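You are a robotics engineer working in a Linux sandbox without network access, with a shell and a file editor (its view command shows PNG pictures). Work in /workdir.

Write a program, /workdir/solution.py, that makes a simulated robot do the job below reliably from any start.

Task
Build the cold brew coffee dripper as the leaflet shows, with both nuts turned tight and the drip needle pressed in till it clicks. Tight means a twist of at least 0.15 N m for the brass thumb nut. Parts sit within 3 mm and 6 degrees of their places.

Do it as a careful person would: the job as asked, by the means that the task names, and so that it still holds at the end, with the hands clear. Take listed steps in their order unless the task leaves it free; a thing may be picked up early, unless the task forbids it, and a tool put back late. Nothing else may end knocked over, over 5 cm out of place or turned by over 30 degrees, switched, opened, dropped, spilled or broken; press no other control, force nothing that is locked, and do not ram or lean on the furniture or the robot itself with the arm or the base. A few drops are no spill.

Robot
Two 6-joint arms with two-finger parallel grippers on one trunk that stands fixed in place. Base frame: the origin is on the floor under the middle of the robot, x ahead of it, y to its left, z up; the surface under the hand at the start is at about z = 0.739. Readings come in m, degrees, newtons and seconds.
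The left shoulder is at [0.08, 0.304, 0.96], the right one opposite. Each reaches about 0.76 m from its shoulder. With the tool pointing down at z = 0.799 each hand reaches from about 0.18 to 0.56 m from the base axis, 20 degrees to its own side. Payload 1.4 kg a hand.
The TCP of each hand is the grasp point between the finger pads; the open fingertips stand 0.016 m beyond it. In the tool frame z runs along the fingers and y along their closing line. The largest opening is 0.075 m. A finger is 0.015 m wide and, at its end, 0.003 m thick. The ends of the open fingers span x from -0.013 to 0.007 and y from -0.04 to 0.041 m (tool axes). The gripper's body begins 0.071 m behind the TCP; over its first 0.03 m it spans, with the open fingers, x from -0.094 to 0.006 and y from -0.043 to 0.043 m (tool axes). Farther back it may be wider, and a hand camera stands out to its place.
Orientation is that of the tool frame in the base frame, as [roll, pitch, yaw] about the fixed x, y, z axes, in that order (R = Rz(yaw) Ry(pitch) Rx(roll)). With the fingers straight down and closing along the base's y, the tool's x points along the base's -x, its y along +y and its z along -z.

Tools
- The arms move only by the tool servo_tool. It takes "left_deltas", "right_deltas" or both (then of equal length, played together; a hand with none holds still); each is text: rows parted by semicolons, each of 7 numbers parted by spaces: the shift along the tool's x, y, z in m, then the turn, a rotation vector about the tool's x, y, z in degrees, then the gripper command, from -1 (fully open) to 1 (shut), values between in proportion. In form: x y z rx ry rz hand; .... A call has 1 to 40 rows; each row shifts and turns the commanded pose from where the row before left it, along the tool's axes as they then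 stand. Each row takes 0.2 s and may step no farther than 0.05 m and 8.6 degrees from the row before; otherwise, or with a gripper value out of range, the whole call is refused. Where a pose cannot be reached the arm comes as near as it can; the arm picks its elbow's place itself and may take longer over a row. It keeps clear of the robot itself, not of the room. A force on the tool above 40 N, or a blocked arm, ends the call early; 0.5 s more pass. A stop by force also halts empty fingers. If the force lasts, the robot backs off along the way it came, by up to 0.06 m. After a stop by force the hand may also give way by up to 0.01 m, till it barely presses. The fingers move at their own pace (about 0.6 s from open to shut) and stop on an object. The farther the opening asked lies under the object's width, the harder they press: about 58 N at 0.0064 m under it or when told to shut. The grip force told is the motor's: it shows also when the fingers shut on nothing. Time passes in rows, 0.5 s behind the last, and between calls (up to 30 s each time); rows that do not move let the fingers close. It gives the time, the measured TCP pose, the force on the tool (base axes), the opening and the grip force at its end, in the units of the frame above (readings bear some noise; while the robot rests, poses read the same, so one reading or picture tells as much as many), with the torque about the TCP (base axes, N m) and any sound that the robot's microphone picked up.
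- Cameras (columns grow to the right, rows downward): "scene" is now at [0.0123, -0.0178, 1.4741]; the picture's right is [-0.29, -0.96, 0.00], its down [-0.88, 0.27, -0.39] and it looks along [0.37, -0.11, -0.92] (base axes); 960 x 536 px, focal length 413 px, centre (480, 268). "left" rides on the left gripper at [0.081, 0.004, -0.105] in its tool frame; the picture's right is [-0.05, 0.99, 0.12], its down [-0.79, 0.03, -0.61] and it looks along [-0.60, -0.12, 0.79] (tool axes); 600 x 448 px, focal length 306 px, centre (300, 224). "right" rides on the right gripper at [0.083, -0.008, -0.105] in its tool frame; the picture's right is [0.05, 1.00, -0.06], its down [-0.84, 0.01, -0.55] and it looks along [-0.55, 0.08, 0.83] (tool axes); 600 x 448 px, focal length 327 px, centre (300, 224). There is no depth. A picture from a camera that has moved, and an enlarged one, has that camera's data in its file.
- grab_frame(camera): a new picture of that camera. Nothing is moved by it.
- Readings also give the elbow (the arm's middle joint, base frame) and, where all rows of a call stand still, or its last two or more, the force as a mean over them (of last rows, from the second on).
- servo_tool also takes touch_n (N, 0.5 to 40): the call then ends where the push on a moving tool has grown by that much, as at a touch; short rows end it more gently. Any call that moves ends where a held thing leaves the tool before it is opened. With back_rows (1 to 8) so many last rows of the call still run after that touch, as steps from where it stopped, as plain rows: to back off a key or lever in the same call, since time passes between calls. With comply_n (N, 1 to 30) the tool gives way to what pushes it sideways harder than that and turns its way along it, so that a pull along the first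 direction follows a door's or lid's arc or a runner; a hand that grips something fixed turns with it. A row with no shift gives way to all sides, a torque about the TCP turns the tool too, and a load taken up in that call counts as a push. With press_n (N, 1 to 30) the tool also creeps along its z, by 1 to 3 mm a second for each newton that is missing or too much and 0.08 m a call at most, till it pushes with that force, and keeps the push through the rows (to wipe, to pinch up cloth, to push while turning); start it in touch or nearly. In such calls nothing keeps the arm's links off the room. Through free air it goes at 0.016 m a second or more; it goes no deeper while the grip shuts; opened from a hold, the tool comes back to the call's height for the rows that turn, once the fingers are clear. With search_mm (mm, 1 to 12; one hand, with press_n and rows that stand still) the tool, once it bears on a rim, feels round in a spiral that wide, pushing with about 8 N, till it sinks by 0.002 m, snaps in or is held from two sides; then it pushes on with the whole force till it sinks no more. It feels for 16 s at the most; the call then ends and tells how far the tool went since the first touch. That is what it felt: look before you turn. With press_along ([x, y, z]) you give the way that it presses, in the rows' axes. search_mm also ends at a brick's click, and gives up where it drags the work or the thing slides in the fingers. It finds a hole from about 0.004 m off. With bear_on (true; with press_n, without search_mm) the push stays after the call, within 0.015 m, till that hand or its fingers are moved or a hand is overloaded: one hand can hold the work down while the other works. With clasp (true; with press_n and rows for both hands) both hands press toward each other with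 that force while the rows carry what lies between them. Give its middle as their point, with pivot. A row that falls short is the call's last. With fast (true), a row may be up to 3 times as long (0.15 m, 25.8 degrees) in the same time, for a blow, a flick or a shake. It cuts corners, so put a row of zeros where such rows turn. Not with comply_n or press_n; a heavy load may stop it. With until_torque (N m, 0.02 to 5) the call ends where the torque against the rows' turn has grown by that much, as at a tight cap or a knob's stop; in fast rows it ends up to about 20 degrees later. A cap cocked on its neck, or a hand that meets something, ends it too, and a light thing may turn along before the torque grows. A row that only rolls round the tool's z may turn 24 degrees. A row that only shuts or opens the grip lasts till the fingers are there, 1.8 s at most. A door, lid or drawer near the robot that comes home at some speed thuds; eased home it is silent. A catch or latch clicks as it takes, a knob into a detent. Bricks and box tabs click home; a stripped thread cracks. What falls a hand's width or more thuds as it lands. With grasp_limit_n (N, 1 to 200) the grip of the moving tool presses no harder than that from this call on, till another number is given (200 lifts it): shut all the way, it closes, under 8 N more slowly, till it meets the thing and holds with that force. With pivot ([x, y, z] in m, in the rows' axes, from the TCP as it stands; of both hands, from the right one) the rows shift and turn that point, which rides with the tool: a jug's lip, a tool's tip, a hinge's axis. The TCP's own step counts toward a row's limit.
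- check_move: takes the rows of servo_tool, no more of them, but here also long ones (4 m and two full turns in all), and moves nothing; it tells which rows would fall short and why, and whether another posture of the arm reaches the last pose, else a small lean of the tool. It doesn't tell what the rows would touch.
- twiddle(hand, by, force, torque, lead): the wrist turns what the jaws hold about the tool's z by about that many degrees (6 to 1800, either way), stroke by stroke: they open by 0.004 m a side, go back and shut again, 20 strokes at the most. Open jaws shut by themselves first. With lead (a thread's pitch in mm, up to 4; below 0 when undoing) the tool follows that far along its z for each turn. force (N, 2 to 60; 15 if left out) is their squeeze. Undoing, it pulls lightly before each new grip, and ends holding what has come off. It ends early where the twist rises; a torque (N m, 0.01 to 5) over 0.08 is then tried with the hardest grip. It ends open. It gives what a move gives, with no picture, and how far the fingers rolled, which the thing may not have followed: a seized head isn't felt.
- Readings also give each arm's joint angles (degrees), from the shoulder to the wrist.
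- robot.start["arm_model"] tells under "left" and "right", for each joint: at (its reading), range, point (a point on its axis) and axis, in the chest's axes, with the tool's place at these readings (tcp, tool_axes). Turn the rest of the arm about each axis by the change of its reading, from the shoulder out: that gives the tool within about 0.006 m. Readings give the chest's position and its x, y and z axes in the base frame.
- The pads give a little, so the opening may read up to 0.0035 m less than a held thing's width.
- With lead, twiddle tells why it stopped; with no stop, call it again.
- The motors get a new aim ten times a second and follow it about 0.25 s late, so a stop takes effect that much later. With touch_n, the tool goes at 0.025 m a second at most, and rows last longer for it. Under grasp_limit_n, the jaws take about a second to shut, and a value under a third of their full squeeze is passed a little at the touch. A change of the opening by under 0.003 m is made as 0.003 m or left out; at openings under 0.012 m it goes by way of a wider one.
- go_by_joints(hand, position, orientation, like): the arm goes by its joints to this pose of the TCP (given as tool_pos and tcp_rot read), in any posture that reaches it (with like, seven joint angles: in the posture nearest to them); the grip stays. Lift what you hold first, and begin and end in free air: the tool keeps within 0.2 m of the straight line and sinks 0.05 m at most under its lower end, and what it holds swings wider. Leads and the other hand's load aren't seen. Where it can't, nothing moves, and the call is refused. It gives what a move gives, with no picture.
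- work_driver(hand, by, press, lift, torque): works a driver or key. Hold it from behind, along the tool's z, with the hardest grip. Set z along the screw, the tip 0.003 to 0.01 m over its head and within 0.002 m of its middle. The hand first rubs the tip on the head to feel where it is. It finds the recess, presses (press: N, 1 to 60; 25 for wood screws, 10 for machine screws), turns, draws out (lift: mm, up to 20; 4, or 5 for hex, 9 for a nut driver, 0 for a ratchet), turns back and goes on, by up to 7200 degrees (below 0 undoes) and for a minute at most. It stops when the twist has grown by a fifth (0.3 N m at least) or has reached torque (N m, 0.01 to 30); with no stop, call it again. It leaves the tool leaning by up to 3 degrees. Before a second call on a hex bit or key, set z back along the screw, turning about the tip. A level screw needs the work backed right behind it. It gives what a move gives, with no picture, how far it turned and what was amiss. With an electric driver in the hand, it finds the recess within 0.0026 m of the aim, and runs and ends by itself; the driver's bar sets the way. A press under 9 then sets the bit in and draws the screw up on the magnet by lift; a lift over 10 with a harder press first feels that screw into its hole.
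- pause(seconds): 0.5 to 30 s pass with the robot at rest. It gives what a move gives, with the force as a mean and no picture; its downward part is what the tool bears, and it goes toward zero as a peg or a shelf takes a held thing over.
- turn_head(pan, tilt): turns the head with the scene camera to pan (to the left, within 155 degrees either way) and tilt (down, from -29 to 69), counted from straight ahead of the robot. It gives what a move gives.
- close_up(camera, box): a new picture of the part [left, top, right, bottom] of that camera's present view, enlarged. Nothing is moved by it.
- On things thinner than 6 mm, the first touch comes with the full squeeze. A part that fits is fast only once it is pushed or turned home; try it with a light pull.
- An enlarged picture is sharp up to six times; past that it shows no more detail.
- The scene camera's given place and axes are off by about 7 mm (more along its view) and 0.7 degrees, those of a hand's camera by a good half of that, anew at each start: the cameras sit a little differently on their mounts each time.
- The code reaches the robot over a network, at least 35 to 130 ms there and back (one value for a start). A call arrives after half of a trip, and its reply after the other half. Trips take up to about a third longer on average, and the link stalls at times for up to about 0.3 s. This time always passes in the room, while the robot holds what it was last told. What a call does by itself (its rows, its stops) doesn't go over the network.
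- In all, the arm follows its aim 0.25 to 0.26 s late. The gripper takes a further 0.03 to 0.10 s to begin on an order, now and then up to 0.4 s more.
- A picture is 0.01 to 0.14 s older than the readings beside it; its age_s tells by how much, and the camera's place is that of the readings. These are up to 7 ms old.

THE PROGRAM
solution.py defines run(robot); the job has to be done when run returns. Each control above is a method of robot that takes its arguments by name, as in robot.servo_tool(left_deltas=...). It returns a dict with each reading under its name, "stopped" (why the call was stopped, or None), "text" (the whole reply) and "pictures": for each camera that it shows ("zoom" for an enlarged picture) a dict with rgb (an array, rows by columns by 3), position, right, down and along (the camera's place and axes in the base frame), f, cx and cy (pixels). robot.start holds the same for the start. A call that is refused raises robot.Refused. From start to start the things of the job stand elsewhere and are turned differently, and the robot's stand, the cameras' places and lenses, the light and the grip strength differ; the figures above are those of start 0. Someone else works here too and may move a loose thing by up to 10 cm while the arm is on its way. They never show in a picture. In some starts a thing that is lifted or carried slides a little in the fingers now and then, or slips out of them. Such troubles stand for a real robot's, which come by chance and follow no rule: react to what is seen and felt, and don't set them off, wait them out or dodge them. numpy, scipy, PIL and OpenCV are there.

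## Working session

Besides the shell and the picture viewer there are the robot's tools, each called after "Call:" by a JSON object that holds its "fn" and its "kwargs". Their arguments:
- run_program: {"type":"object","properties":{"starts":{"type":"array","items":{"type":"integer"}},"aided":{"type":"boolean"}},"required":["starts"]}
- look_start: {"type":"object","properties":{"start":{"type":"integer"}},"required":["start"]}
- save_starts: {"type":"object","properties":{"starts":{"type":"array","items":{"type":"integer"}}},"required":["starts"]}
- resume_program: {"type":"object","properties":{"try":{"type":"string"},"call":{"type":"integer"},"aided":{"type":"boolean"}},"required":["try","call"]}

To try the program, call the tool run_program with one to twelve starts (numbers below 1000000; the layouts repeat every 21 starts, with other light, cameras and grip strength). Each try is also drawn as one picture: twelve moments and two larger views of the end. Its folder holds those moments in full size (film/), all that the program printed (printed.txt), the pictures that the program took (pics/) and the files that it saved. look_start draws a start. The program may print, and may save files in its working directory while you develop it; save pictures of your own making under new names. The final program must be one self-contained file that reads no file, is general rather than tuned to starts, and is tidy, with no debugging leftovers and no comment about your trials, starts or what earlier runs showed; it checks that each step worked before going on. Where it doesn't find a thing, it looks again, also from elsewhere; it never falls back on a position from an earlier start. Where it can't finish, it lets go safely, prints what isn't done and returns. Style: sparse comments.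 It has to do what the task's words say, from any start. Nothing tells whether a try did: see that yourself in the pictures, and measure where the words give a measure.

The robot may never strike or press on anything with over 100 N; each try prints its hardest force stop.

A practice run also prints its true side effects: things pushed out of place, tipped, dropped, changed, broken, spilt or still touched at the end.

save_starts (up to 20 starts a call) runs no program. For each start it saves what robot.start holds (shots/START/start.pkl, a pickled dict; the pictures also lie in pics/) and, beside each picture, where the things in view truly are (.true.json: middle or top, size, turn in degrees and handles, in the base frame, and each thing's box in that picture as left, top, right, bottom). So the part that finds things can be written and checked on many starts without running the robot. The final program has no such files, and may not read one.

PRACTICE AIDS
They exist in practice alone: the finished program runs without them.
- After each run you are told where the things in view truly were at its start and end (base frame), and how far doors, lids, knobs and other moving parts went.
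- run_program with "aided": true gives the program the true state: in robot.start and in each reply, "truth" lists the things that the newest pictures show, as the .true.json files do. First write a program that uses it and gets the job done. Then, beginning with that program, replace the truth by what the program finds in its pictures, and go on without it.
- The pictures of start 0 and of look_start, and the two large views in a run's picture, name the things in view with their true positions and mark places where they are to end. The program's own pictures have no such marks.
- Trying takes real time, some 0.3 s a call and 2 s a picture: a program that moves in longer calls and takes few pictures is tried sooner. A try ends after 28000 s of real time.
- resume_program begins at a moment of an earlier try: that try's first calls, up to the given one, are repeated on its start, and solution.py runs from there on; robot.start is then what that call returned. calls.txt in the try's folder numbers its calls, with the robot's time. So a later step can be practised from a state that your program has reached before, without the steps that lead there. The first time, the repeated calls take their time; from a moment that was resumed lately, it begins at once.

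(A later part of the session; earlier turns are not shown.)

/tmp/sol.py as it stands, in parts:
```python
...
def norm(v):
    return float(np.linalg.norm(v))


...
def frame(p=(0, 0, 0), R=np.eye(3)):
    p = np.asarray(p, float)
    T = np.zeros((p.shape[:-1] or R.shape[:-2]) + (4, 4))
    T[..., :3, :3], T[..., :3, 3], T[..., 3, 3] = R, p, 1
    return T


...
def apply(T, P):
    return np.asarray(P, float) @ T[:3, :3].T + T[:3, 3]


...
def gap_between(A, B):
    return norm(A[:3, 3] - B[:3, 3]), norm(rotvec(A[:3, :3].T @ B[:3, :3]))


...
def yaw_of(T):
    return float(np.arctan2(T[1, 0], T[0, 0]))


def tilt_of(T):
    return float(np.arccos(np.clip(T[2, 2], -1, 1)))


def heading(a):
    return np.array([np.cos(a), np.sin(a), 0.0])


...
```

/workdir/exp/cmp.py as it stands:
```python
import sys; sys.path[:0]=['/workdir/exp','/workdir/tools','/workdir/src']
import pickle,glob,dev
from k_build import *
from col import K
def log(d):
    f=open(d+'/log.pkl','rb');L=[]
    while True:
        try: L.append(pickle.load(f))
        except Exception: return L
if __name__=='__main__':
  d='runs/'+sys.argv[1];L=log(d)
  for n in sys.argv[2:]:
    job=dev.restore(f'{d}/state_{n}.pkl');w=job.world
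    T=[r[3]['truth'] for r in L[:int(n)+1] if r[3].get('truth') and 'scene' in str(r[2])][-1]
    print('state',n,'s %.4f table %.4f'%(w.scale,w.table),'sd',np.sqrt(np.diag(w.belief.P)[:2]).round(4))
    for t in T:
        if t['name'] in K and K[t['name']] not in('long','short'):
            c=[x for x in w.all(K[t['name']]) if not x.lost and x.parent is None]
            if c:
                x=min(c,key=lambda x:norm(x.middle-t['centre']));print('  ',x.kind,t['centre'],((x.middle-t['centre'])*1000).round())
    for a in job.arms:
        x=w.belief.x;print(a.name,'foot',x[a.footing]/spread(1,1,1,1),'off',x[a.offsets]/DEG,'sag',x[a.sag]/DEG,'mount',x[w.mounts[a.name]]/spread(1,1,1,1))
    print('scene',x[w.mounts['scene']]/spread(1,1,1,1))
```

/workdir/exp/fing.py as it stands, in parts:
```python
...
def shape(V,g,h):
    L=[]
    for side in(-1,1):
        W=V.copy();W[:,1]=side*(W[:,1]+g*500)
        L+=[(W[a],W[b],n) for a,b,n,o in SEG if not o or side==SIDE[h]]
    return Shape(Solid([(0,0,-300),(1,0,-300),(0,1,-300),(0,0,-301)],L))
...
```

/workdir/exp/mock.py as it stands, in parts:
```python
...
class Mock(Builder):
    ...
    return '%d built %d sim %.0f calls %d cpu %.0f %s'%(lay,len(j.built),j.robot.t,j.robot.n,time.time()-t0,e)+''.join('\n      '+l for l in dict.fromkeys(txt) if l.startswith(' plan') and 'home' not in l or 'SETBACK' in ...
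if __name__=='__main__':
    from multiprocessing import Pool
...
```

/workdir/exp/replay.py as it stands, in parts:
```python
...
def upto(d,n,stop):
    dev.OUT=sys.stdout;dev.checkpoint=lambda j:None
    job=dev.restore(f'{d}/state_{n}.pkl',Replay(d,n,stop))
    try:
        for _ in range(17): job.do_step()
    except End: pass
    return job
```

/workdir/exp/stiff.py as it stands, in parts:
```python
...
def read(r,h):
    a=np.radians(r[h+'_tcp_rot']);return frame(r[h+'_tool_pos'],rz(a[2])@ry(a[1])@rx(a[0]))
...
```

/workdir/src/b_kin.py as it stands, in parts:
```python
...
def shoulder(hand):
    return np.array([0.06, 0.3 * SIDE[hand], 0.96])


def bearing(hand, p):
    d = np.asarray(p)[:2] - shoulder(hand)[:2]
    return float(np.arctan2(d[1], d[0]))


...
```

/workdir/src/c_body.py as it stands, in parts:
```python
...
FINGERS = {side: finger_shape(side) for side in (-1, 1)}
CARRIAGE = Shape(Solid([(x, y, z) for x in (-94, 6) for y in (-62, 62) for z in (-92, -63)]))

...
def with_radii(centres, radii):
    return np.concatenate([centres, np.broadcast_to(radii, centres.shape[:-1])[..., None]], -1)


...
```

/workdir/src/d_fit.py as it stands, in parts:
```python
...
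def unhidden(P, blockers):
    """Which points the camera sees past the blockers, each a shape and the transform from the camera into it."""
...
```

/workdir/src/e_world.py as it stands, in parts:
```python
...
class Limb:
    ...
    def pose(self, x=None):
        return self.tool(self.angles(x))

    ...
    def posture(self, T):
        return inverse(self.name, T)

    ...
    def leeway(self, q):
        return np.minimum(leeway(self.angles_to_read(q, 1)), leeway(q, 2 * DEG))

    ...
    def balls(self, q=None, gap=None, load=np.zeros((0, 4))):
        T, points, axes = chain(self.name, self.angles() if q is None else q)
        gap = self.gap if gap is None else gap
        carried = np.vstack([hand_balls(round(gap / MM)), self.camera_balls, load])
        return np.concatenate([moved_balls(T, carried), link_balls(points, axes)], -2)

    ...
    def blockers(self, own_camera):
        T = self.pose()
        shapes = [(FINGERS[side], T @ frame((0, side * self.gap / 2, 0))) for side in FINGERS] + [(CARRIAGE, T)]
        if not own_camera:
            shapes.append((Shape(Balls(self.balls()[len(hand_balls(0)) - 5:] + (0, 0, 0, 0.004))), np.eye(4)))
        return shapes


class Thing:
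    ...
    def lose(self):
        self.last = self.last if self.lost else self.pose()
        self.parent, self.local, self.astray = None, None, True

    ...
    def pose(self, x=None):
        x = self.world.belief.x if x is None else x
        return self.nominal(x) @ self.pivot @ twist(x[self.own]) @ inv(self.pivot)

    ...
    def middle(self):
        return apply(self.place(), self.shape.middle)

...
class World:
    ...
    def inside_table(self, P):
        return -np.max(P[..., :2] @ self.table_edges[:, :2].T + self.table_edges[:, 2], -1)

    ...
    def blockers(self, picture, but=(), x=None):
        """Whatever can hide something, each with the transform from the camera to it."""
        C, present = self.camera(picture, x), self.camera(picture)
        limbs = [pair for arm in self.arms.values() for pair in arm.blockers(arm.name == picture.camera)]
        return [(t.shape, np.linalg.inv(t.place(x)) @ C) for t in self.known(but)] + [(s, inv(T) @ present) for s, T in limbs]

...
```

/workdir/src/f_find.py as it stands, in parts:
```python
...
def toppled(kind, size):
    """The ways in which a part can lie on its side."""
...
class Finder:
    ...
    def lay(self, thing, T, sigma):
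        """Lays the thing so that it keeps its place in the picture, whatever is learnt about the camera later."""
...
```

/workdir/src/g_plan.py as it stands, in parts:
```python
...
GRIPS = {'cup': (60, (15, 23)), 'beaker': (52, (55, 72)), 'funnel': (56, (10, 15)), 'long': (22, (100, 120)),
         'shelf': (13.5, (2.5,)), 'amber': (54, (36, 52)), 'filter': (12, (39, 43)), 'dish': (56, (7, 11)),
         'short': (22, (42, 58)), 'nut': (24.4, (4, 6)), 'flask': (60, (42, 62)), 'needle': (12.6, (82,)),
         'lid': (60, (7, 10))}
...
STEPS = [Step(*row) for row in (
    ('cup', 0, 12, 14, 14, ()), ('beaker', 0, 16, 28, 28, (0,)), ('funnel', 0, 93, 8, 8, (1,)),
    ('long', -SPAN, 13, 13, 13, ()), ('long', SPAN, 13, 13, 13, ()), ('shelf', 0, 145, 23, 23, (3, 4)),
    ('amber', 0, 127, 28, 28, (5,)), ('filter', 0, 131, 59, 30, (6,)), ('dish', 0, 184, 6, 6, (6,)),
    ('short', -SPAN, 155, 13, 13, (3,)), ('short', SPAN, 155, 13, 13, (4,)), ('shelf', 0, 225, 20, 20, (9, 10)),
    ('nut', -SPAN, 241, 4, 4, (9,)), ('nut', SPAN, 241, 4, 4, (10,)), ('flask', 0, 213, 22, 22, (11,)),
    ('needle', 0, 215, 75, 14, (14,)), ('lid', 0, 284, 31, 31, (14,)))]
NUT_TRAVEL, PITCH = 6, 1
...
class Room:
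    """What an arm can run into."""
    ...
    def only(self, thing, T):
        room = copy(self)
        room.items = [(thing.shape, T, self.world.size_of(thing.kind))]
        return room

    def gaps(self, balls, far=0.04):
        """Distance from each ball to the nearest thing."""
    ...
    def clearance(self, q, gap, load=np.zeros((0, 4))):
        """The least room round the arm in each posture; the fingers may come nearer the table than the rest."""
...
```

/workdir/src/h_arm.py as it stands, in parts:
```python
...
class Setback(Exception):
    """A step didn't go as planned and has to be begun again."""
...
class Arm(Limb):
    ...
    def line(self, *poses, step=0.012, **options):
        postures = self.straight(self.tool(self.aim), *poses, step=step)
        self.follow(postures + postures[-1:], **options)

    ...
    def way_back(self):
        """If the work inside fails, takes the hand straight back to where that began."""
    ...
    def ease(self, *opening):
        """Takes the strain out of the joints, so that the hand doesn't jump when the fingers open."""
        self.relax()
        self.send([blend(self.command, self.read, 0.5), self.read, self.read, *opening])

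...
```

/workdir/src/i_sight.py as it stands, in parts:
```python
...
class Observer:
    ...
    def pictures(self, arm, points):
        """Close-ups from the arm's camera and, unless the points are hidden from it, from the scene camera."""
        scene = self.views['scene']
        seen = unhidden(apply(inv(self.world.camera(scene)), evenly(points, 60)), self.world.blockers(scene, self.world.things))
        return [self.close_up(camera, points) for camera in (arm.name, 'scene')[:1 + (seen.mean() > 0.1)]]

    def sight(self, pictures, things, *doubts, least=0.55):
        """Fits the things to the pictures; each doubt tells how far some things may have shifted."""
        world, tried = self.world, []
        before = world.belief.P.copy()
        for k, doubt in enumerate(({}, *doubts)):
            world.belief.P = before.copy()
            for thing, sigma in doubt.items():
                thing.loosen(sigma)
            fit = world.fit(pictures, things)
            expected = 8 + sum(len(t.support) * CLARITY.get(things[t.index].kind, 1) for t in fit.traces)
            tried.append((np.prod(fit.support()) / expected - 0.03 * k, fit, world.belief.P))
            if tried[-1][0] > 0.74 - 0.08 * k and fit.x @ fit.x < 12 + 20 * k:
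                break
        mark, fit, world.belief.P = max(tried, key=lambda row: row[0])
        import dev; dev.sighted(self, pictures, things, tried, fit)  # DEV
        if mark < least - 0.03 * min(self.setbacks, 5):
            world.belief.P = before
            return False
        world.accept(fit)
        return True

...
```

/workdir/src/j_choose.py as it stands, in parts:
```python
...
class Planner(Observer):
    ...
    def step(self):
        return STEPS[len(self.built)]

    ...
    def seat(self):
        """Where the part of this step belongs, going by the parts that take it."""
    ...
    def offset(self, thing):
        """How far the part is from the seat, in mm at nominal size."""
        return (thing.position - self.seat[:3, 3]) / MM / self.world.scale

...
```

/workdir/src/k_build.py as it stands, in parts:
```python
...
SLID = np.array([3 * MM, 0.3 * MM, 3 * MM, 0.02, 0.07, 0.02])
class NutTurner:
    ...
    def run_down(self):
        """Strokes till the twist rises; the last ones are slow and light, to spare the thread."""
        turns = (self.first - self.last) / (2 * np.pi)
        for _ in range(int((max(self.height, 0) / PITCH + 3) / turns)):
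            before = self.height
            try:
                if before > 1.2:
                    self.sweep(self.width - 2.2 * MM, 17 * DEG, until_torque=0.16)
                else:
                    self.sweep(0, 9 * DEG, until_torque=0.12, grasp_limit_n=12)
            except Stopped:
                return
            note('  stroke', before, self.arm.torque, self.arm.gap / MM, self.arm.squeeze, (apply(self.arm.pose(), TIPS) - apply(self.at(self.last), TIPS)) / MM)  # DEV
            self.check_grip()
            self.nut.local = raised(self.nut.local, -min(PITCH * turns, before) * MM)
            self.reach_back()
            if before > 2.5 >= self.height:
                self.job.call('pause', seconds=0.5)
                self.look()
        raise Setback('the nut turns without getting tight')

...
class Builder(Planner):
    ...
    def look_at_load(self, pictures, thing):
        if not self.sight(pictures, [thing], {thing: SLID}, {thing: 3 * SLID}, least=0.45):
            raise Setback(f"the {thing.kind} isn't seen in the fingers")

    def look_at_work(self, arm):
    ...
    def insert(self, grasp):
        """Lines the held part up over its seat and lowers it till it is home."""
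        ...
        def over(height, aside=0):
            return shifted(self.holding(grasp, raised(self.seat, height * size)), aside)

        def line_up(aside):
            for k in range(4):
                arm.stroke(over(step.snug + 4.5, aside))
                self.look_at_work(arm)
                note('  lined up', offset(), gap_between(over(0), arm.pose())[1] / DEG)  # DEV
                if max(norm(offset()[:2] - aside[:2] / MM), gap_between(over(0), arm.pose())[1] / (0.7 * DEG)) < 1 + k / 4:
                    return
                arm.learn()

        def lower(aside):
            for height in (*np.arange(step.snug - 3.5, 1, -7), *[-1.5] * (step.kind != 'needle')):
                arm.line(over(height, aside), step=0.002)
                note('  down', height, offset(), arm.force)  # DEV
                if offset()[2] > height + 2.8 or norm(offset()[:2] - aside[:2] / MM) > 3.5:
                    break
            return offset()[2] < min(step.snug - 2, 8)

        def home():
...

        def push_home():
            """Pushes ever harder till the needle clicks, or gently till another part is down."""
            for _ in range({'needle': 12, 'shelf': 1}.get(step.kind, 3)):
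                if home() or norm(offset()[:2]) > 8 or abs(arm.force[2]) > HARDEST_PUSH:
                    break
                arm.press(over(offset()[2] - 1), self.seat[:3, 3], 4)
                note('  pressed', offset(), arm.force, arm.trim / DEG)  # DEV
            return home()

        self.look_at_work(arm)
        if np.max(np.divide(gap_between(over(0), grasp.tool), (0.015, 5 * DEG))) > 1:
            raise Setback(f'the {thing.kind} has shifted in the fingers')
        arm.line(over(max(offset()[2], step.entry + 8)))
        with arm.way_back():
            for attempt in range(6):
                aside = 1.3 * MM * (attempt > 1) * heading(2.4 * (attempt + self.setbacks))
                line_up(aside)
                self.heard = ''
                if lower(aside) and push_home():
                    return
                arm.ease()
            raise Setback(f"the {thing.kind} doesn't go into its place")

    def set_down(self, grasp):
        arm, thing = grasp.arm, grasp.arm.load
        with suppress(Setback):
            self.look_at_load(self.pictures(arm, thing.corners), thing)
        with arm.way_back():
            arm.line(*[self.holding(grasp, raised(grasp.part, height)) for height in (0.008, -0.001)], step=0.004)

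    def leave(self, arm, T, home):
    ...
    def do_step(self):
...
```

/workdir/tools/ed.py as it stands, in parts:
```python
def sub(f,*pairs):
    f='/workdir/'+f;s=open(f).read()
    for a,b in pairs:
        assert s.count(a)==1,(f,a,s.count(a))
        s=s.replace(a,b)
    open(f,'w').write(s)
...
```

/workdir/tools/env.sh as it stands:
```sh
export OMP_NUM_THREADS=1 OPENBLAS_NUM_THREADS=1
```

```bash
cd /workdir && sed -n '/checkpoint 15/,/596\/988/p' runs/034_start224/say.txt | sed -E 's/ t0//g; s/\. +/ /g; s/ +/ /g' | cut -c1-230 | head -70; ls runs/034_start224 | head -8;  ls runs/034_start224/state*
```

```text
540/897/1722 == checkpoint 15 s 1.0198 table 0.7364 real 1722 cpu 73 {'servo_tool': 1488, 'turn_head': 1, 'pause': 8, 'grab_frame': 8, 'close_up': 128, 'go_by_joints': 9}
540/897/1722 truth s 1.025 [0.251, 0.052, 0.75] 41 nut [-72 1.] [235.1 250.7]; nut [72 1.] [235.1 250.7]; flask [0 0.] [212.7 289.8]; dish [-1 1.] [183.4 202 ]; filter [-1 1.] [130.7 180.5]; glass [-1 1.] [126.8 189.3]; funnel [ 1
540/897/1722 plan needle 2.67 left [9 43 82 20 1 -0.] lean 35.3 31 home
544/907/1730 sight#169 needle 0.79 0.75/133 0.92/89 z2 6 d [-1.79 0.44 -0.55]
546/911/1732 settle [-1.3 0.18 -1.28] 0.181 [0 0 0 0 0 0.]
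547/913/1734 settle [2.21 0.98 2.04] 0.463 [-0.1 0.05 -0.27 0.21 0.04 -0 ]
548/915/1735 settle [-0.19 0.61 -0.47] 0.205 [-0.1 0.04 -0.03 0.34 0.09 -0.01]
549/916/1736 gap 12 12.9 [0.61 0.17 0.41]
553/924/1749 sight#170 flask,shelf,short,short,dish,base 0.86 0.73/69 0.72/1492 z2 3 d [0.35 0.06 -0.13]
553/924/1749 sight#171 needle 0.78 0.77/135 0.96/42 z2 3 d [-0.01 -0.51 1.21]
557/929/1757 sight#172 flask,shelf,short,short,dish,base 0.80 0.56/750 0.76/865 z2 3 d [-0.4 -0.21 0.45]
557/929/1757 sight#173 needle 0.67 0.73 0.82/138 0.64/19 z2 2 d [3.84 -5.83 0.36]
557/929/1757 lined up [1.55 -4.3 17.92] 3.73
560/932/1762 sight#174 flask,shelf,short,short,dish,base 0.79 0.56/852 0.74/939 z2 3 d [0.18 0.23 0.38]
560/932/1762 sight#175 needle 0.76 0.82/137 0.46/9 z2 0 d [0.06 -0.11 -0.06]
560/932/1762 lined up [1.09 -0.35 18.46] 0.217
561/934/1767 down 10.5 [5.55 -6.02 15.19] [1.3 -1.5 9.5]
565/937/1781 sight#176 flask,shelf,short,short,dish,base 0.78 0.54/895 0.75/900 z2 6 d [-0.22 -0.34 0.24]
565/937/1781 sight#177 needle 0.69 0.73 0.82/137 0.59/10 z2 1 d [0.69 -1.37 -0.49]
565/937/1781 lined up [0.11 0.34 19.01] 0.526
566/939/1785 down 10.5 [-1.14 2.34 9.98] [3.6 -3.2 4.1]
567/941/1792 down 3.5 [-1.02 2.93 2.79] [3 -3.7 2.7]
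568/942/1799 pressed [-1.65 3.76 1.56] [2 -2.7 5.8] [0 0.17 0.18 1.53 -0.08 0.07]
569/943/1804 pressed [-2.11 4.34 0.94] [-1.4 1.4 3.8] [0 0.34 0.36 2.84 -0.21 0.1 ]
570/944/1810 pressed [-2.9 4.36 0.09] [0.5 1.6 11 ] [0 0.51 0.54 4.1 -0.23 0.21]
571/946/1816 pressed [-2.69 3.48 -0.67] [0.2 2.8 15 ] [0 0.67 0.73 5.31 -0.22 0.34]
572/947/1822 pressed [-2.59 4.01 -1.95] [0.2 0.4 18.2] [0 0.84 0.91 6.69 -0.29 0.41]
573/948/1829 pressed [-4.43 6.36 -6.29] [1.1 -0.8 21.8] [0 1.01 1.09 7.97 -0.34 0.49]
574/949/1839 pressed [-8.48 10.49 -12.36] [-0.5 0.7 18.5] [0 1.18 1.27 9.25 -0.36 0.58]
578/953/1865 sight#178 flask,shelf,short,short,dish,base 0.35 0.33 0.76 0.60/495 0.72/1100 z2 23 d [-11.82 13.85 0.71]
580/958/1872 SETBACK Setback('the dripper leans')
583/965/1885 sight#179 flask,shelf,short,short,dish,base 0.80 0.80 0.69/1789 z2 37 d [-0.11 -0.03 0.3 ]
583/965/1885 truth s 1.025 [0.251, 0.052, 0.75] 41 nut [-73 19.] [233.2 252.7] t5; nut [72 20.] [233.2 251.7] t5; flask [ 1 21.] [208.8 292.7] t5; dish [-0 16.] [180.5 204.9] t5; filter [-0 13.] [128.8 183.4] t5; glass [-0 13.] [1
583/965/1885 sway [-1.72 -18.81 0.2 4.88 -0.22 0.71] [-1.65 -10.17 -0.72 4.1 -0.62 1.27]
583/965/1885 plan shelf inf
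583/965/1885 plan flask 0.812 right [65 12 86 54 3 15.] lean 28.2 31 [0 0 1 0.25 0.05 0.95]
586/972/1897 sight#180 flask 0.84 0.63/907 0.71/91 z2 6 d [0.78 -0.77 -0.5 ]
588/976/1904 settle [1.19 -0.48 -3.98] 0.658 [0 0 0 0 0 0.]
589/978/1907 settle [0.73 0.1 -1.93] 0.154 [-0.01 -0.38 -0.18 0.05 0.29 -0.2 ]
590/980/1910 settle [-0.64 -0.56 -0.71] 0.143 [0 -0.36 -0.45 0.37 0.28 -0.17]
591/982/1920 gap 60 61.2 [0.48 0.19 0.25]
596/988/1958 sight#181 flask,shelf,short,short,dish,base 0.82 0.77 0.69/1324 0.73/959 z2 32 d [0.47 0.18 -0.03]
calls.txt
film
film.png
final.jpg
log.pkl
ov
ov_001.jpg
ov_002.jpg
runs/034_start224/state_102.pkl
runs/034_start224/state_127.pkl
runs/034_start224/state_152.pkl
runs/034_start224/state_178.pkl
runs/034_start224/state_205.pkl
runs/034_start224/state_231.pkl
runs/034_start224/state_252.pkl
runs/034_start224/state_275.pkl
runs/034_start224/state_29.pkl
runs/034_start224/state_300.pkl
runs/034_start224/state_331.pkl
runs/034_start224/state_435.pkl
runs/034_start224/state_50.pkl
runs/034_start224/state_513.pkl
runs/034_start224/state_540.pkl
runs/034_start224/state_82.pkl
```

```bash
cd /workdir && . tools/env.sh && cat > tools/ov.py <<'E'
import sys,cv2,numpy as np
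d=sys.argv[1];I=[cv2.imread(f'/workdir/runs/{d}/ov_{int(n):03d}.jpg') for n in sys.argv[2:]]
W=max(i.shape[1] for i in I);cv2.imwrite('/workdir/pics/m.png',np.vstack([np.pad(i,((0,0),(0,W-i.shape[1]),(0,0))) for i in I]))
E
python tools/ov.py 034_start224 171 173 177; grep -n "'needle'" -A2 src/c_shapes.py
```

```text
278:    'needle': Shape(Piece(turned((1.5, 0), (3, 2), (3, 80.5), (6.3, 80.5), (6.3, 98), (4.4, 100)))),
279-    'lid': Shape(Piece(turned((24.8, 0), (26.4, 1.6), (26.4, 6), (30, 6), (30, 15), (29, 16)),
280-                       turned((9.2, 0), (7.7, 1.4), (7.7, 16)))),
```

View /workdir/pics/m.png

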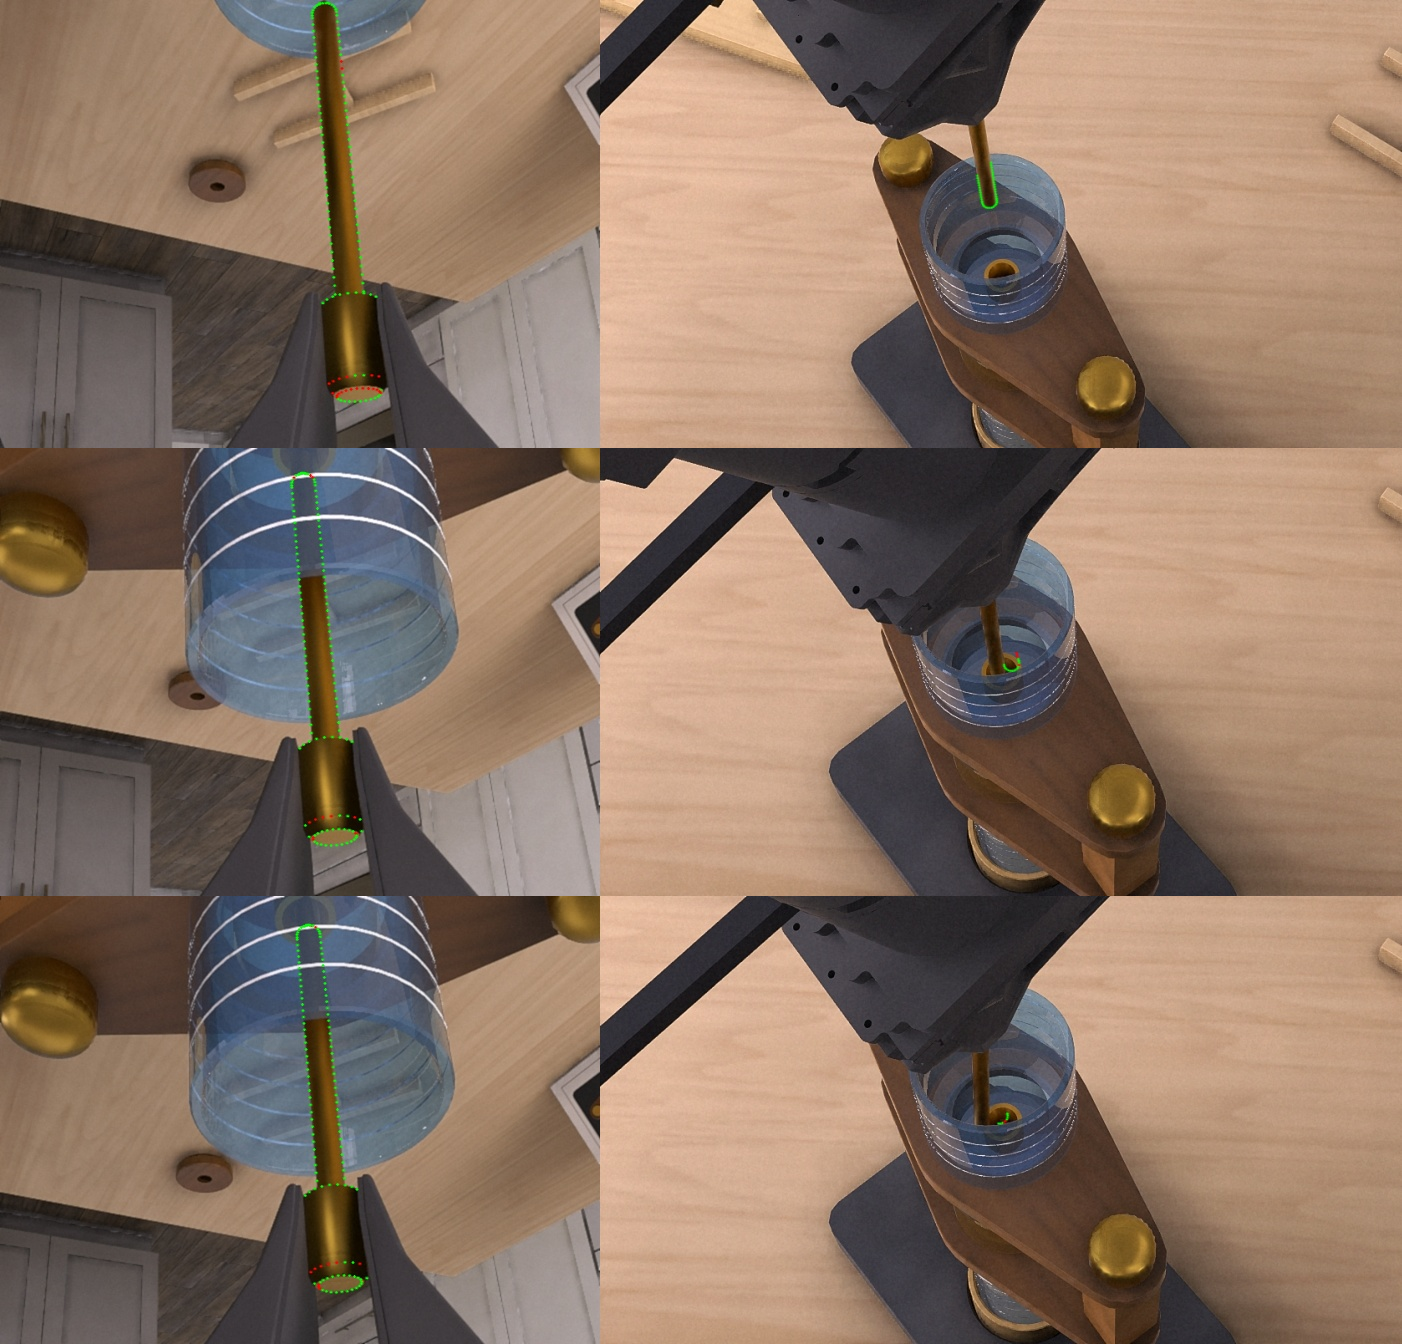

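```bash
cd /workdir && . tools/env.sh && cat > exp/blk.py <<'E'
import sys; sys.path[:0]=['/workdir/exp']
from replay import *
ims=[]
def sighted(job,pictures,things,tried,fit):
    w=job.world
    if len(things)==1 and things[0].held and len(pictures)>1 and len(ims)<want:
        p=pictures[1];im=p.rgb.copy();u,v=np.meshgrid(np.arange(0,p.size[0],4),np.arange(0,p.size[1],4));P=p.ray(np.c_[u.ravel(),v.ravel()])*1.0
        B=w.blockers(p,w.things)
        for k,b in enumerate(B):
            m=cv2.resize((~unhidden(P,[b])).reshape(u.shape).astype('u1'),tuple(p.size),interpolation=0)
            cv2.drawContours(im,cv2.findContours(m,1,1)[0],-1,[(255,0,0),(255,255,0),(0,255,0),(0,128,255)][k%4],2)
        ims.append(cv2.resize(im,(640,357)))
dev.sighted=sighted
import contextlib,io
for d,n,m in (('034_start224',540,554),('034_start224',513,530),('034_start224',331,345),('034_start229',527,545)):
    want=len(ims)+1
    with contextlib.redirect_stdout(io.StringIO()): upto('/workdir/runs/'+d,n,m)
ims+=[ims[0]*0]*(4-len(ims));cv2.imwrite('pics/m.png',np.vstack([np.hstack(ims[:2]),np.hstack(ims[2:])])[...,::-1])
E
timeout 300 python exp/blk.py 2>&1 | tail -5
```

```text
(no output)
```

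View /workdir/pics/m.png

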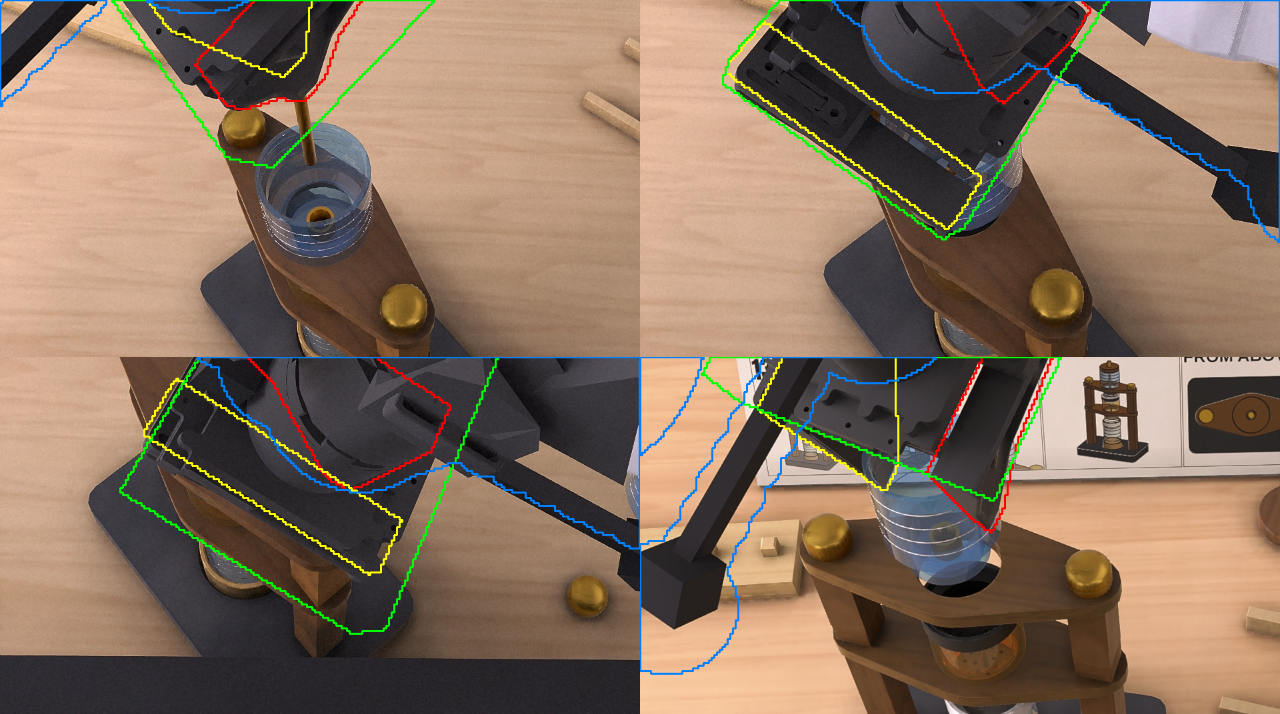

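```bash
cd /workdir && . tools/env.sh && grep -h -o -E 'needle \[[^]]*\] \[[^]]*\] t[0-9]*' runs/0{28,29,32,33,34}*/say.txt | sort | uniq -c; for d in 033_start220 033_start226 034_start223 034_start229; do sed -n '/checkpoint 15/,/checkpoint 16/p' runs/$d/say.txt | grep -E ' down ' | cut -c1-100; done; python - <<'E'
import sys; sys.path[:0]=['exp']
from cmp import *
for d in ['028_start2','032_start16','033_start220','033_start226','034_start223','034_start229','034_start224']:
    L=log('runs/'+d);b=[t for r in L for t in r[3].get('truth') or [] if 'base' in t['name']][0];s=b['size'][0]/.2;last=None
    for n,name,kw,r in L:
        for t in r.get('truth') or []:
            if 'needle' in t['name']:
                z=((np.array(t['foot_top_z'])-b['foot_top_z'][0])/s/MM).round(1)
                if 200<z[0]<228 and str(z)!=last: print(d,n,name,z,t.get('tilt'),{k:v for k,v in t.items() if k not in('name','centre','size','foot_top_z','tilt','yaw','box')});last=str(z)
E
```

```text
710/1197/2369   down 10.5 [-0.73 -0.77 9.97] [6.4 -2.2 3.5]
711/1199/2378   down 3.5 [0.36 -0.97 4.37] [7.4 -1.9 4. ]
604/1033/1907   down 10.5 [0.03 0.74 10.3 ] [6.4 -4.1 3.2]
605/1034/1912   down 3.5 [0.32 0.86 3.93] [5.1 -4.3 3.7]
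609/1018/2099   down 10.5 [-0.11 0.88 9.98] [4.2 -4.5 3.7]
610/1020/2106   down 3.5 [0.85 -0.04 4.07] [4.2 -3.8 4.7]
572/1019/2158   down 10.5 [0.37 0. 10.38] [6.2 -3.4 4.3]
573/1021/2164   down 3.5 [-0.41 0.43 4.39] [6.5 -2.9 2.8]
028_start2 379 servo_tool [224.5 324.5] 0 {}
028_start2 380 servo_tool [217.6 317.6] 0 {}
028_start2 381 servo_tool [217.6 318.6] 2 {}
028_start2 383 servo_tool [217.6 317.6] 1 {}
028_start2 385 servo_tool [216.7 316.7] 1 {}
028_start2 390 servo_tool [223.5 324.5] 4 {}
```

```bash
cd /workdir && . tools/env.sh && cat > exp/t.py <<'E'
import sys; sys.path[:0]=['/workdir/exp']
from replay import *
import contextlib,io
dev.sighted=lambda *a:None
with contextlib.redirect_stdout(io.StringIO()): job=upto('/workdir/runs/034_start224',540,596)
arm=job.arms[0];t=arm.load;H=inv(t.pose())@arm.pose();print(H.round(3),arm.gap,job.tower.leans,job.world.belief.x[t.own])
room=Room(job.world,arm,alone=True)
for a in range(-60,61,20):
    T=job.seat@frame(R=rz(bearing('left',job.seat[:3,3])-yaw_of(job.seat)+a*DEG))@H;q=arm.posture(T)
    print(a,arm.leeway(q)/DEG,room.clearance(q,.021)/MM,room.only(t,job.seat).gaps(arm.balls(q,.021)).min()/MM)
E
timeout 300 python exp/t.py 2>&1 | tail -22; grep -E 'sight#17[89]|sight#18' runs/034_start224/say.txt | cut -c1-140; sed -n '/screw left/,/398\/647/p' runs/034_start224/say.txt | grep -E 'stroke|seated|STOP|tighten' | head -24 | cut -c1-120
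```

```text
    with arm.way_back():
         ~~~~~~~~~~~~^^
    self.gen.throw(value)
    ~~~~~~~~~~~~~~^^^^^^^
  File "/workdir/src/h_arm.py", line 130, in way_back
    self.line(start, step=0.008)
    ~~~~~~~~~^^^^^^^^^^^^^^^^^^^
  File "/workdir/src/h_arm.py", line 99, in line
    self.follow(postures + postures[-1:], **options)
    ~~~~~~~~~~~^^^^^^^^^^^^^^^^^^^^^^^^^^^^^^^^^^^^^
  File "/workdir/src/h_arm.py", line 79, in follow
    self.send([opening] * (opening is not None) + list(forward(self.name, np.clip(aims, JOINT_LOW, JOINT_HIGH))), **options)
    ~~~~~~~~~^^^^^^^^^^^^^^^^^^^^^^^^^^^^^^^^^^^^^^^^^^^^^^^^^^^^^^^^^^^^^^^^^^^^^^^^^^^^^^^^^^^^^^^^^^^^^^^^^^^^^^^^^^^^^^^
  File "/workdir/src/h_arm.py", line 58, in send
    reply = self.call('servo_tool', **{self.name + '_deltas': '; '.join(texts)}, **options)
  File "/workdir/src/i_sight.py", line 22, in call
    reply = getattr(self.robot, tool)(**arguments)
  File "/workdir/exp/replay.py", line 26, in call
    assert s.L[s.n][0]==name,(s.n,name,s.L[s.n][0])
           ^^^^^^^^^^^^^^^^^
AssertionError: (559, 'servo_tool', 'close_up')
63/116/153     sight#18 beaker 0.86 0.62/423 0.68/440 z2 8 d [0.55 0.07 2.71]
578/953/1865     sight#178 flask,shelf,short,short,dish,base 0.35 0.33 0.76 0.60/495 0.72/1100 z2 23 d [-11.82 13.85 0.71]
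583/965/1885     sight#179 flask,shelf,short,short,dish,base 0.80 0.80 0.69/1789 z2 37 d [-0.11 -0.03 0.3 ]
586/972/1897     sight#180 flask 0.84 0.63/907 0.71/91 z2 6 d [0.78 -0.77 -0.5 ]
596/988/1958     sight#181 flask,shelf,short,short,dish,base 0.82 0.77 0.69/1324 0.73/959 z2 32 d [0.47 0.18 -0.03]
359/532/798   seated True [-0.27 0.19 1.18] 2.68
361/538/815   stroke 7.18 [-0.03 0.01 0.09] 24.9 15.9 [-0.54 1.14 0.4 ]
363/546/836   stroke 6.68 [0.01 -0.11 0.08] 24.9 15.3 [0.57 1.42 1.12]
365/553/856   stroke 6.18 [-0.03 -0.06 0.07] 25.2 16.2 [0.39 2.79 -0.13]
367/560/876   stroke 5.68 [-0.05 -0.08 0.06] 25.2 16 [0.85 2.12 0.27]
369/568/896   stroke 5.18 [-0.04 -0.11 0.09] 25.2 16.2 [0.51 2.3 0.05]
371/576/918   stroke 4.68 [-0.04 -0.08 0.1 ] 24.9 15.1 [0.97 1.79 -0.18]
373/584/939   stroke 4.18 [-0.02 -0.09 0.08] 24.3 7.1 [0.83 1.88 -0.12]
375/591/959   stroke 3.68 [-0.02 -0.09 0.07] 24.3 10.6 [0.76 1.3 0.17]
377/599/981   stroke 3.18 [0.01 -0.06 0.1 ] 24.6 12.3 [0.41 1.55 -0.16]
379/606/1002   stroke 2.68 [-0.04 -0.09 0.09] 24.6 12.3 [1.26 2.42 -0.09]
383/611/1009   seated True [-0.45 -0.02 -3.27] 3.03
384/616/1025   stroke 2.73 [-0.01 -0.06 0.07] 24.9 11.5 [0.58 1.47 -0.26]
388/621/1032   seated True [-0.39 -0.03 -3.58] 3.18
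389/625/1047   stroke 2.42 [-0.02 -0.09 0.07] 24.9 16.2 [0.83 1.44 0.17]
391/633/1068   stroke 1.92 [-0.06 -0.03 0.09] 24.3 12.5 [1.76 1.6 -0.11]
393/642/1095 STOP stopped in row 9 (left hand): the held thing left the tool; the commanded pose is now the measured one
410/663/1133   seated True [0.11 0.14 -5.12] 2.67
413/670/1146 STOP stopped in row 5 (left hand): the torque grew by the amount asked; the commanded pose is now the measu
416/673/1156   tighten 0.0522 [0.06 0.05 0.1 ] -166
417/674/1160   tighten 0.0994 [0.15 -0.06 0.17] -167
418/675/1163   tighten 0.114 [0.16 -0.05 0.15] -168
419/676/1167   tighten 0.117 [0.15 -0.06 0.18] -169
420/677/1170   tighten 0.169 [0.15 -0.03 0.24] -170
```

```bash
cd /workdir && . tools/env.sh && python - <<'E'
import sys; sys.path.insert(0,'tools')
from ed import *
sub('src/c_body.py',("for y in (-62, 62) for z in (-92, -63)","for y in (-45, 45) for z in (-92, -63)"))
sub('src/g_plan.py',("('needle', 0, 215, 75, 14, (14,))","('needle', 0, 217, 73, 12, (14,))"))
sub('src/i_sight.py',("def sight(self, pictures, things, *doubts, least=0.55):","def sight(self, pictures, things, *doubts, least=0.55, toll=0.03):"),("/ expected - 0.03 * k, fit","/ expected - toll * k, fit"))
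sub('src/k_build.py',("if before > 1.2:","if before > 1.7:"),
('''        if not self.sight(pictures, [thing], {thing: SLID}, {thing: 3 * SLID}, least=0.45):''','''        behind_glass = thing.kind == 'needle' and norm(self.offset(thing)) < self.step.entry
        if not self.sight(pictures, [thing], {thing: SLID}, {thing: 3 * SLID}, least=0.45, toll=0.12 if behind_glass else 0.03):'''),
('''            return offset()[2] < min(step.snug - 2, 8)
''','''            if step.kind == 'needle':
                self.look_at_work(arm)
            return offset()[2] < min(step.snug - 2, 8) and norm(offset()[:2]) < 5
'''),
("        def push_home():","        def push_home(leeway):"),("norm(offset()[:2]) > 8 or abs","norm(offset()[:2]) > leeway or abs"),
('''        self.look_at_work(arm)
        if np.max(np.divide(gap_between(over(0), grasp.tool), (0.015, 5 * DEG))) > 1:
            raise Setback(f'the {thing.kind} has shifted in the fingers')
        arm.line(over(max(offset()[2], step.entry + 8)))
        with arm.way_back():
            for attempt in range(6):
                aside = 1.3 * MM * (attempt > 1) * heading(2.4 * (attempt + self.setbacks))
                line_up(aside)
                self.heard = ''
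                if lower(aside) and push_home():
                    return
                arm.ease()
            raise Setback(f"the {thing.kind} doesn't go into its place")
''','''        for attempt in range(6):
            self.look_at_work(arm)
            if np.max(np.divide(gap_between(over(0), grasp.tool), (0.015, 5 * DEG))) > 1:
                raise Setback(f'the {thing.kind} has shifted in the fingers')
            above = over(max(offset()[2], step.entry + 8))
            aside = 1.3 * MM * (attempt > 1) * heading(2.4 * (attempt + self.setbacks))
            arm.line(above)
            with arm.way_back():
                line_up(aside)
                self.heard = ''
                if lower(aside) and push_home(8 + attempt):
                    return
                arm.ease()
                arm.line(above, step=0.008)
        raise Setback(f"the {thing.kind} doesn't go into its place")
'''))
E
sed -i 's/push_home(leeway)/push_home(stray)/; s/> leeway or abs/> stray or abs/' src/k_build.py
cat > exp/top.py <<'E'
"""Toppled parts in the mock: top.py kind count"""
from mock import *
import copy as cp
def skip_to(j,n):
    w=j.world
    while len(j.built)<n:
        t=[t for t in w.all(j.step.kind) if t not in j.built][0];S=j.step
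        t.put(j.base,frame(np.array([S.x,0,S.z-6*(S.kind=='nut')])*MM),np.zeros(6));j.built.append(t)
def topple(j,t,rng):
    w=j.world;S=toppled(t.kind,w.scale);a,b=t.position,j.base.position
    for _ in range(600):
        p=a+rng.uniform()*(b-a)+rng.normal(0,.05,3)
        T=frame((*p[:2],w.table),rz(rng.uniform(0,7)))@S[rng.integers(len(S))];P=apply(T,t.shape.skin*w.scale)
        if Room(w,j.arms[0],[t],True).gaps(with_radii(P,0.)).min()>.001 and w.inside_table(P).min()>0 and min(norm((p-shoulder(h))[:2]) for h in SIDE)<.7: break
    t.lay(T,np.zeros(6))
def case(a):
    kind,seed=a;rng=np.random.default_rng(seed);lay=seed%21;dev.OUT=open(f'/tmp/top_{kind}_{seed}.txt','w');dev.checkpoint=lambda j:None;t0=time.time();j=Mock(lay);e='ok'
    skip_to(j,rng.choice([k for k,s in enumerate(STEPS) if s.kind==kind]));t=[t for t in j.world.all(kind) if t not in j.built];topple(j,t[0],rng)
    for o in t[1:]: o.lose();o.last=None
    p=(t[0].middle[:2]*1000).round();d=round(np.arctan2(*t[0].pose()[1::-1,2])/DEG)
    try: j.do_step()
    except (KeyError,Setback) as x: e='FAIL'
    except Exception: e=traceback.format_exc()[-700:]
    txt=open(dev.OUT.name).read().splitlines()
    return e,'%s %d %s %d cpu %.0f '%(kind,seed,p,d,time.time()-t0)+'|'.join(' '.join(l.split()[1:3]+l.split('lean')[-1].split()[:2]*('lean' in l)) if 'plan' in l else l[17:60] for l in txt if l.startswith(' plan') or 'SETBACK' in l)[:170]
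if __name__=='__main__':
    from multiprocessing import Pool
    with Pool(2) as P:
      for kind in sys.argv[2:]:
        R=P.map(case,[(kind,s) for s in range(int(sys.argv[1]))],1);print(kind,sum(e=='ok' for e,_ in R),'/',len(R))
        for e,r in [r for r in R if r[0]=='ok'][:2]+[r for r in R if r[0]!='ok'][:5]: print('  ',e,r,flush=True)
E
python -c "
import sys;sys.path.insert(0,'src')
from g_plan import *
print({k:[round(tilt_of(T)/DEG) for T in toppled(k,1)] for k in GRIPS})"
time timeout 560 python exp/top.py 10 long short needle filter beaker amber flask nut 2>&1 | head -70
```

```text
{'cup': [90], 'beaker': [90], 'funnel': [], 'long': [90], 'shelf': [], 'amber': [90, 79], 'filter': [105], 'dish': [], 'short': [90], 'nut': [90], 'flask': [90], 'needle': [88], 'lid': []}
long 9 / 10
   ok long 0 [478. 148.] 70 cpu 1 long 18.1 15 15|long 6.91 25 65
   ok long 1 [481. 215.] -178 cpu 2 long 13.4 15 15|long 4.22 32 58
   FAIL long 7 [469. 185.] -21 cpu 3 long inf|short 3.84 24 24|long inf
short 7 / 10
   ok short 1 [591. 188.] -59 cpu 27 short 26.7 15 15|short 12.7 10 10|short 4.76 25 65
   ok short 2 [516. -19.] -68 cpu 3 short inf|flask 3.24 48 48|short 9.03 25 65
   FAIL short 0 [596.  46.] 6 cpu 9 short inf|'the short is out of reach')|short inf|'the short is out of reach')|short inf|'the short is out of reach')
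   FAIL short 7 [662. 199.] 122 cpu 9 short inf|'the short is out of reach')|short inf|'the short is out of reach')|short inf|'the short is out of reach')
   FAIL short 8 [513. 384.] 97 cpu 6 short inf|'the short is out of reach')|short inf|'the short is out of reach')|short inf|'the short is out of reach')
needle 7 / 10
   ok needle 0 [407.  55.] -34 cpu 1 needle 12.7 2.41 90
   ok needle 1 [556. 273.] 125 cpu 75 needle 22.9 12.6 12.6|'there is no free way for the arm')|needle 10.9 7.59 80
   FAIL needle 6 [638. 139.] -90 cpu 2 needle inf|'the needle is out of reach')|needle inf|'the needle is out of reach')|needle inf|'the needle is out of reach')
   FAIL needle 7 [440. 172.] -154 cpu 2 needle inf|'the needle is out of reach')|needle inf|'the needle is out of reach')|needle inf|'the needle is out of reach')
   FAIL needle 8 [431. 382.] -11 cpu 2 needle inf|'the needle is out of reach')|needle inf|'the needle is out of reach')|needle inf|'the needle is out of reach')
filter 0 / 10
   FAIL filter 0 [ 325. -252.] -67 cpu 18 filter inf|shelf 2.67 8 8|filter inf
   FAIL filter 1 [499. 287.] 125 cpu 144 filter inf|dish 0.33 16 16|filter inf|short 2.99 24 24|filter inf|short 6.23 65 65|filter inf|short 0.0399 8 8|filter inf|short 0.0402 8 8|filter inf|short 0.04 8 8|filte
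   FAIL filter 2 [475. 298.] -119 cpu 122 filter inf|short 1.72 31 31|filter inf|short 0.446 16 16|filter inf|short 0.438 16 16|filter inf|short 0.446 16 16|filter inf|short 0.438 16 16|filter inf|short 0.446 16 
   FAIL filter 3 [581. 233.] -76 cpu 10 filter inf|flask 0.761 24 24|filter inf
   FAIL filter 4 [417.   7.] -116 cpu 21 filter inf|'the filter is out of reach')|filter inf|'the filter is out of reach')|filter inf|'the filter is out of reach')
beaker 10 / 10
   ok beaker 0 [ 456. -193.] 170 cpu 6 beaker 19.1 33.2 15|beaker 4.04 29 61
   ok beaker 1 [427. 283.] 125 cpu 1 beaker 5.15 40.4 52
amber 8 / 10
   ok amber 0 [331.  24.] -34 cpu 1 amber 6.04 17.1 70
   ok amber 1 [441. -23.] -35 cpu 1 amber 9.2 18 80
   FAIL amber 5 [556. -23.] 128 cpu 33 amber inf|amber inf|'the amber is out of reach')|amber inf|amber inf|'the amber is out of reach')|amber inf|amber inf|'the amber is out of reach')
   FAIL amber 6 [643. 223.] 4 cpu 26 amber inf|amber inf|'the amber is out of reach')|amber inf|amber inf|'the amber is out of reach')|amber inf|amber inf|'the amber is out of reach')
flask 10 / 10
   ok flask 0 [574. -49.] -113 cpu 3 flask 13 30 90
   ok flask 1 [505. 254.] 26 cpu 2 flask 6.85 18 80
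real	9m20.013s
user	0m0.286s
sys	0m0.053s
```

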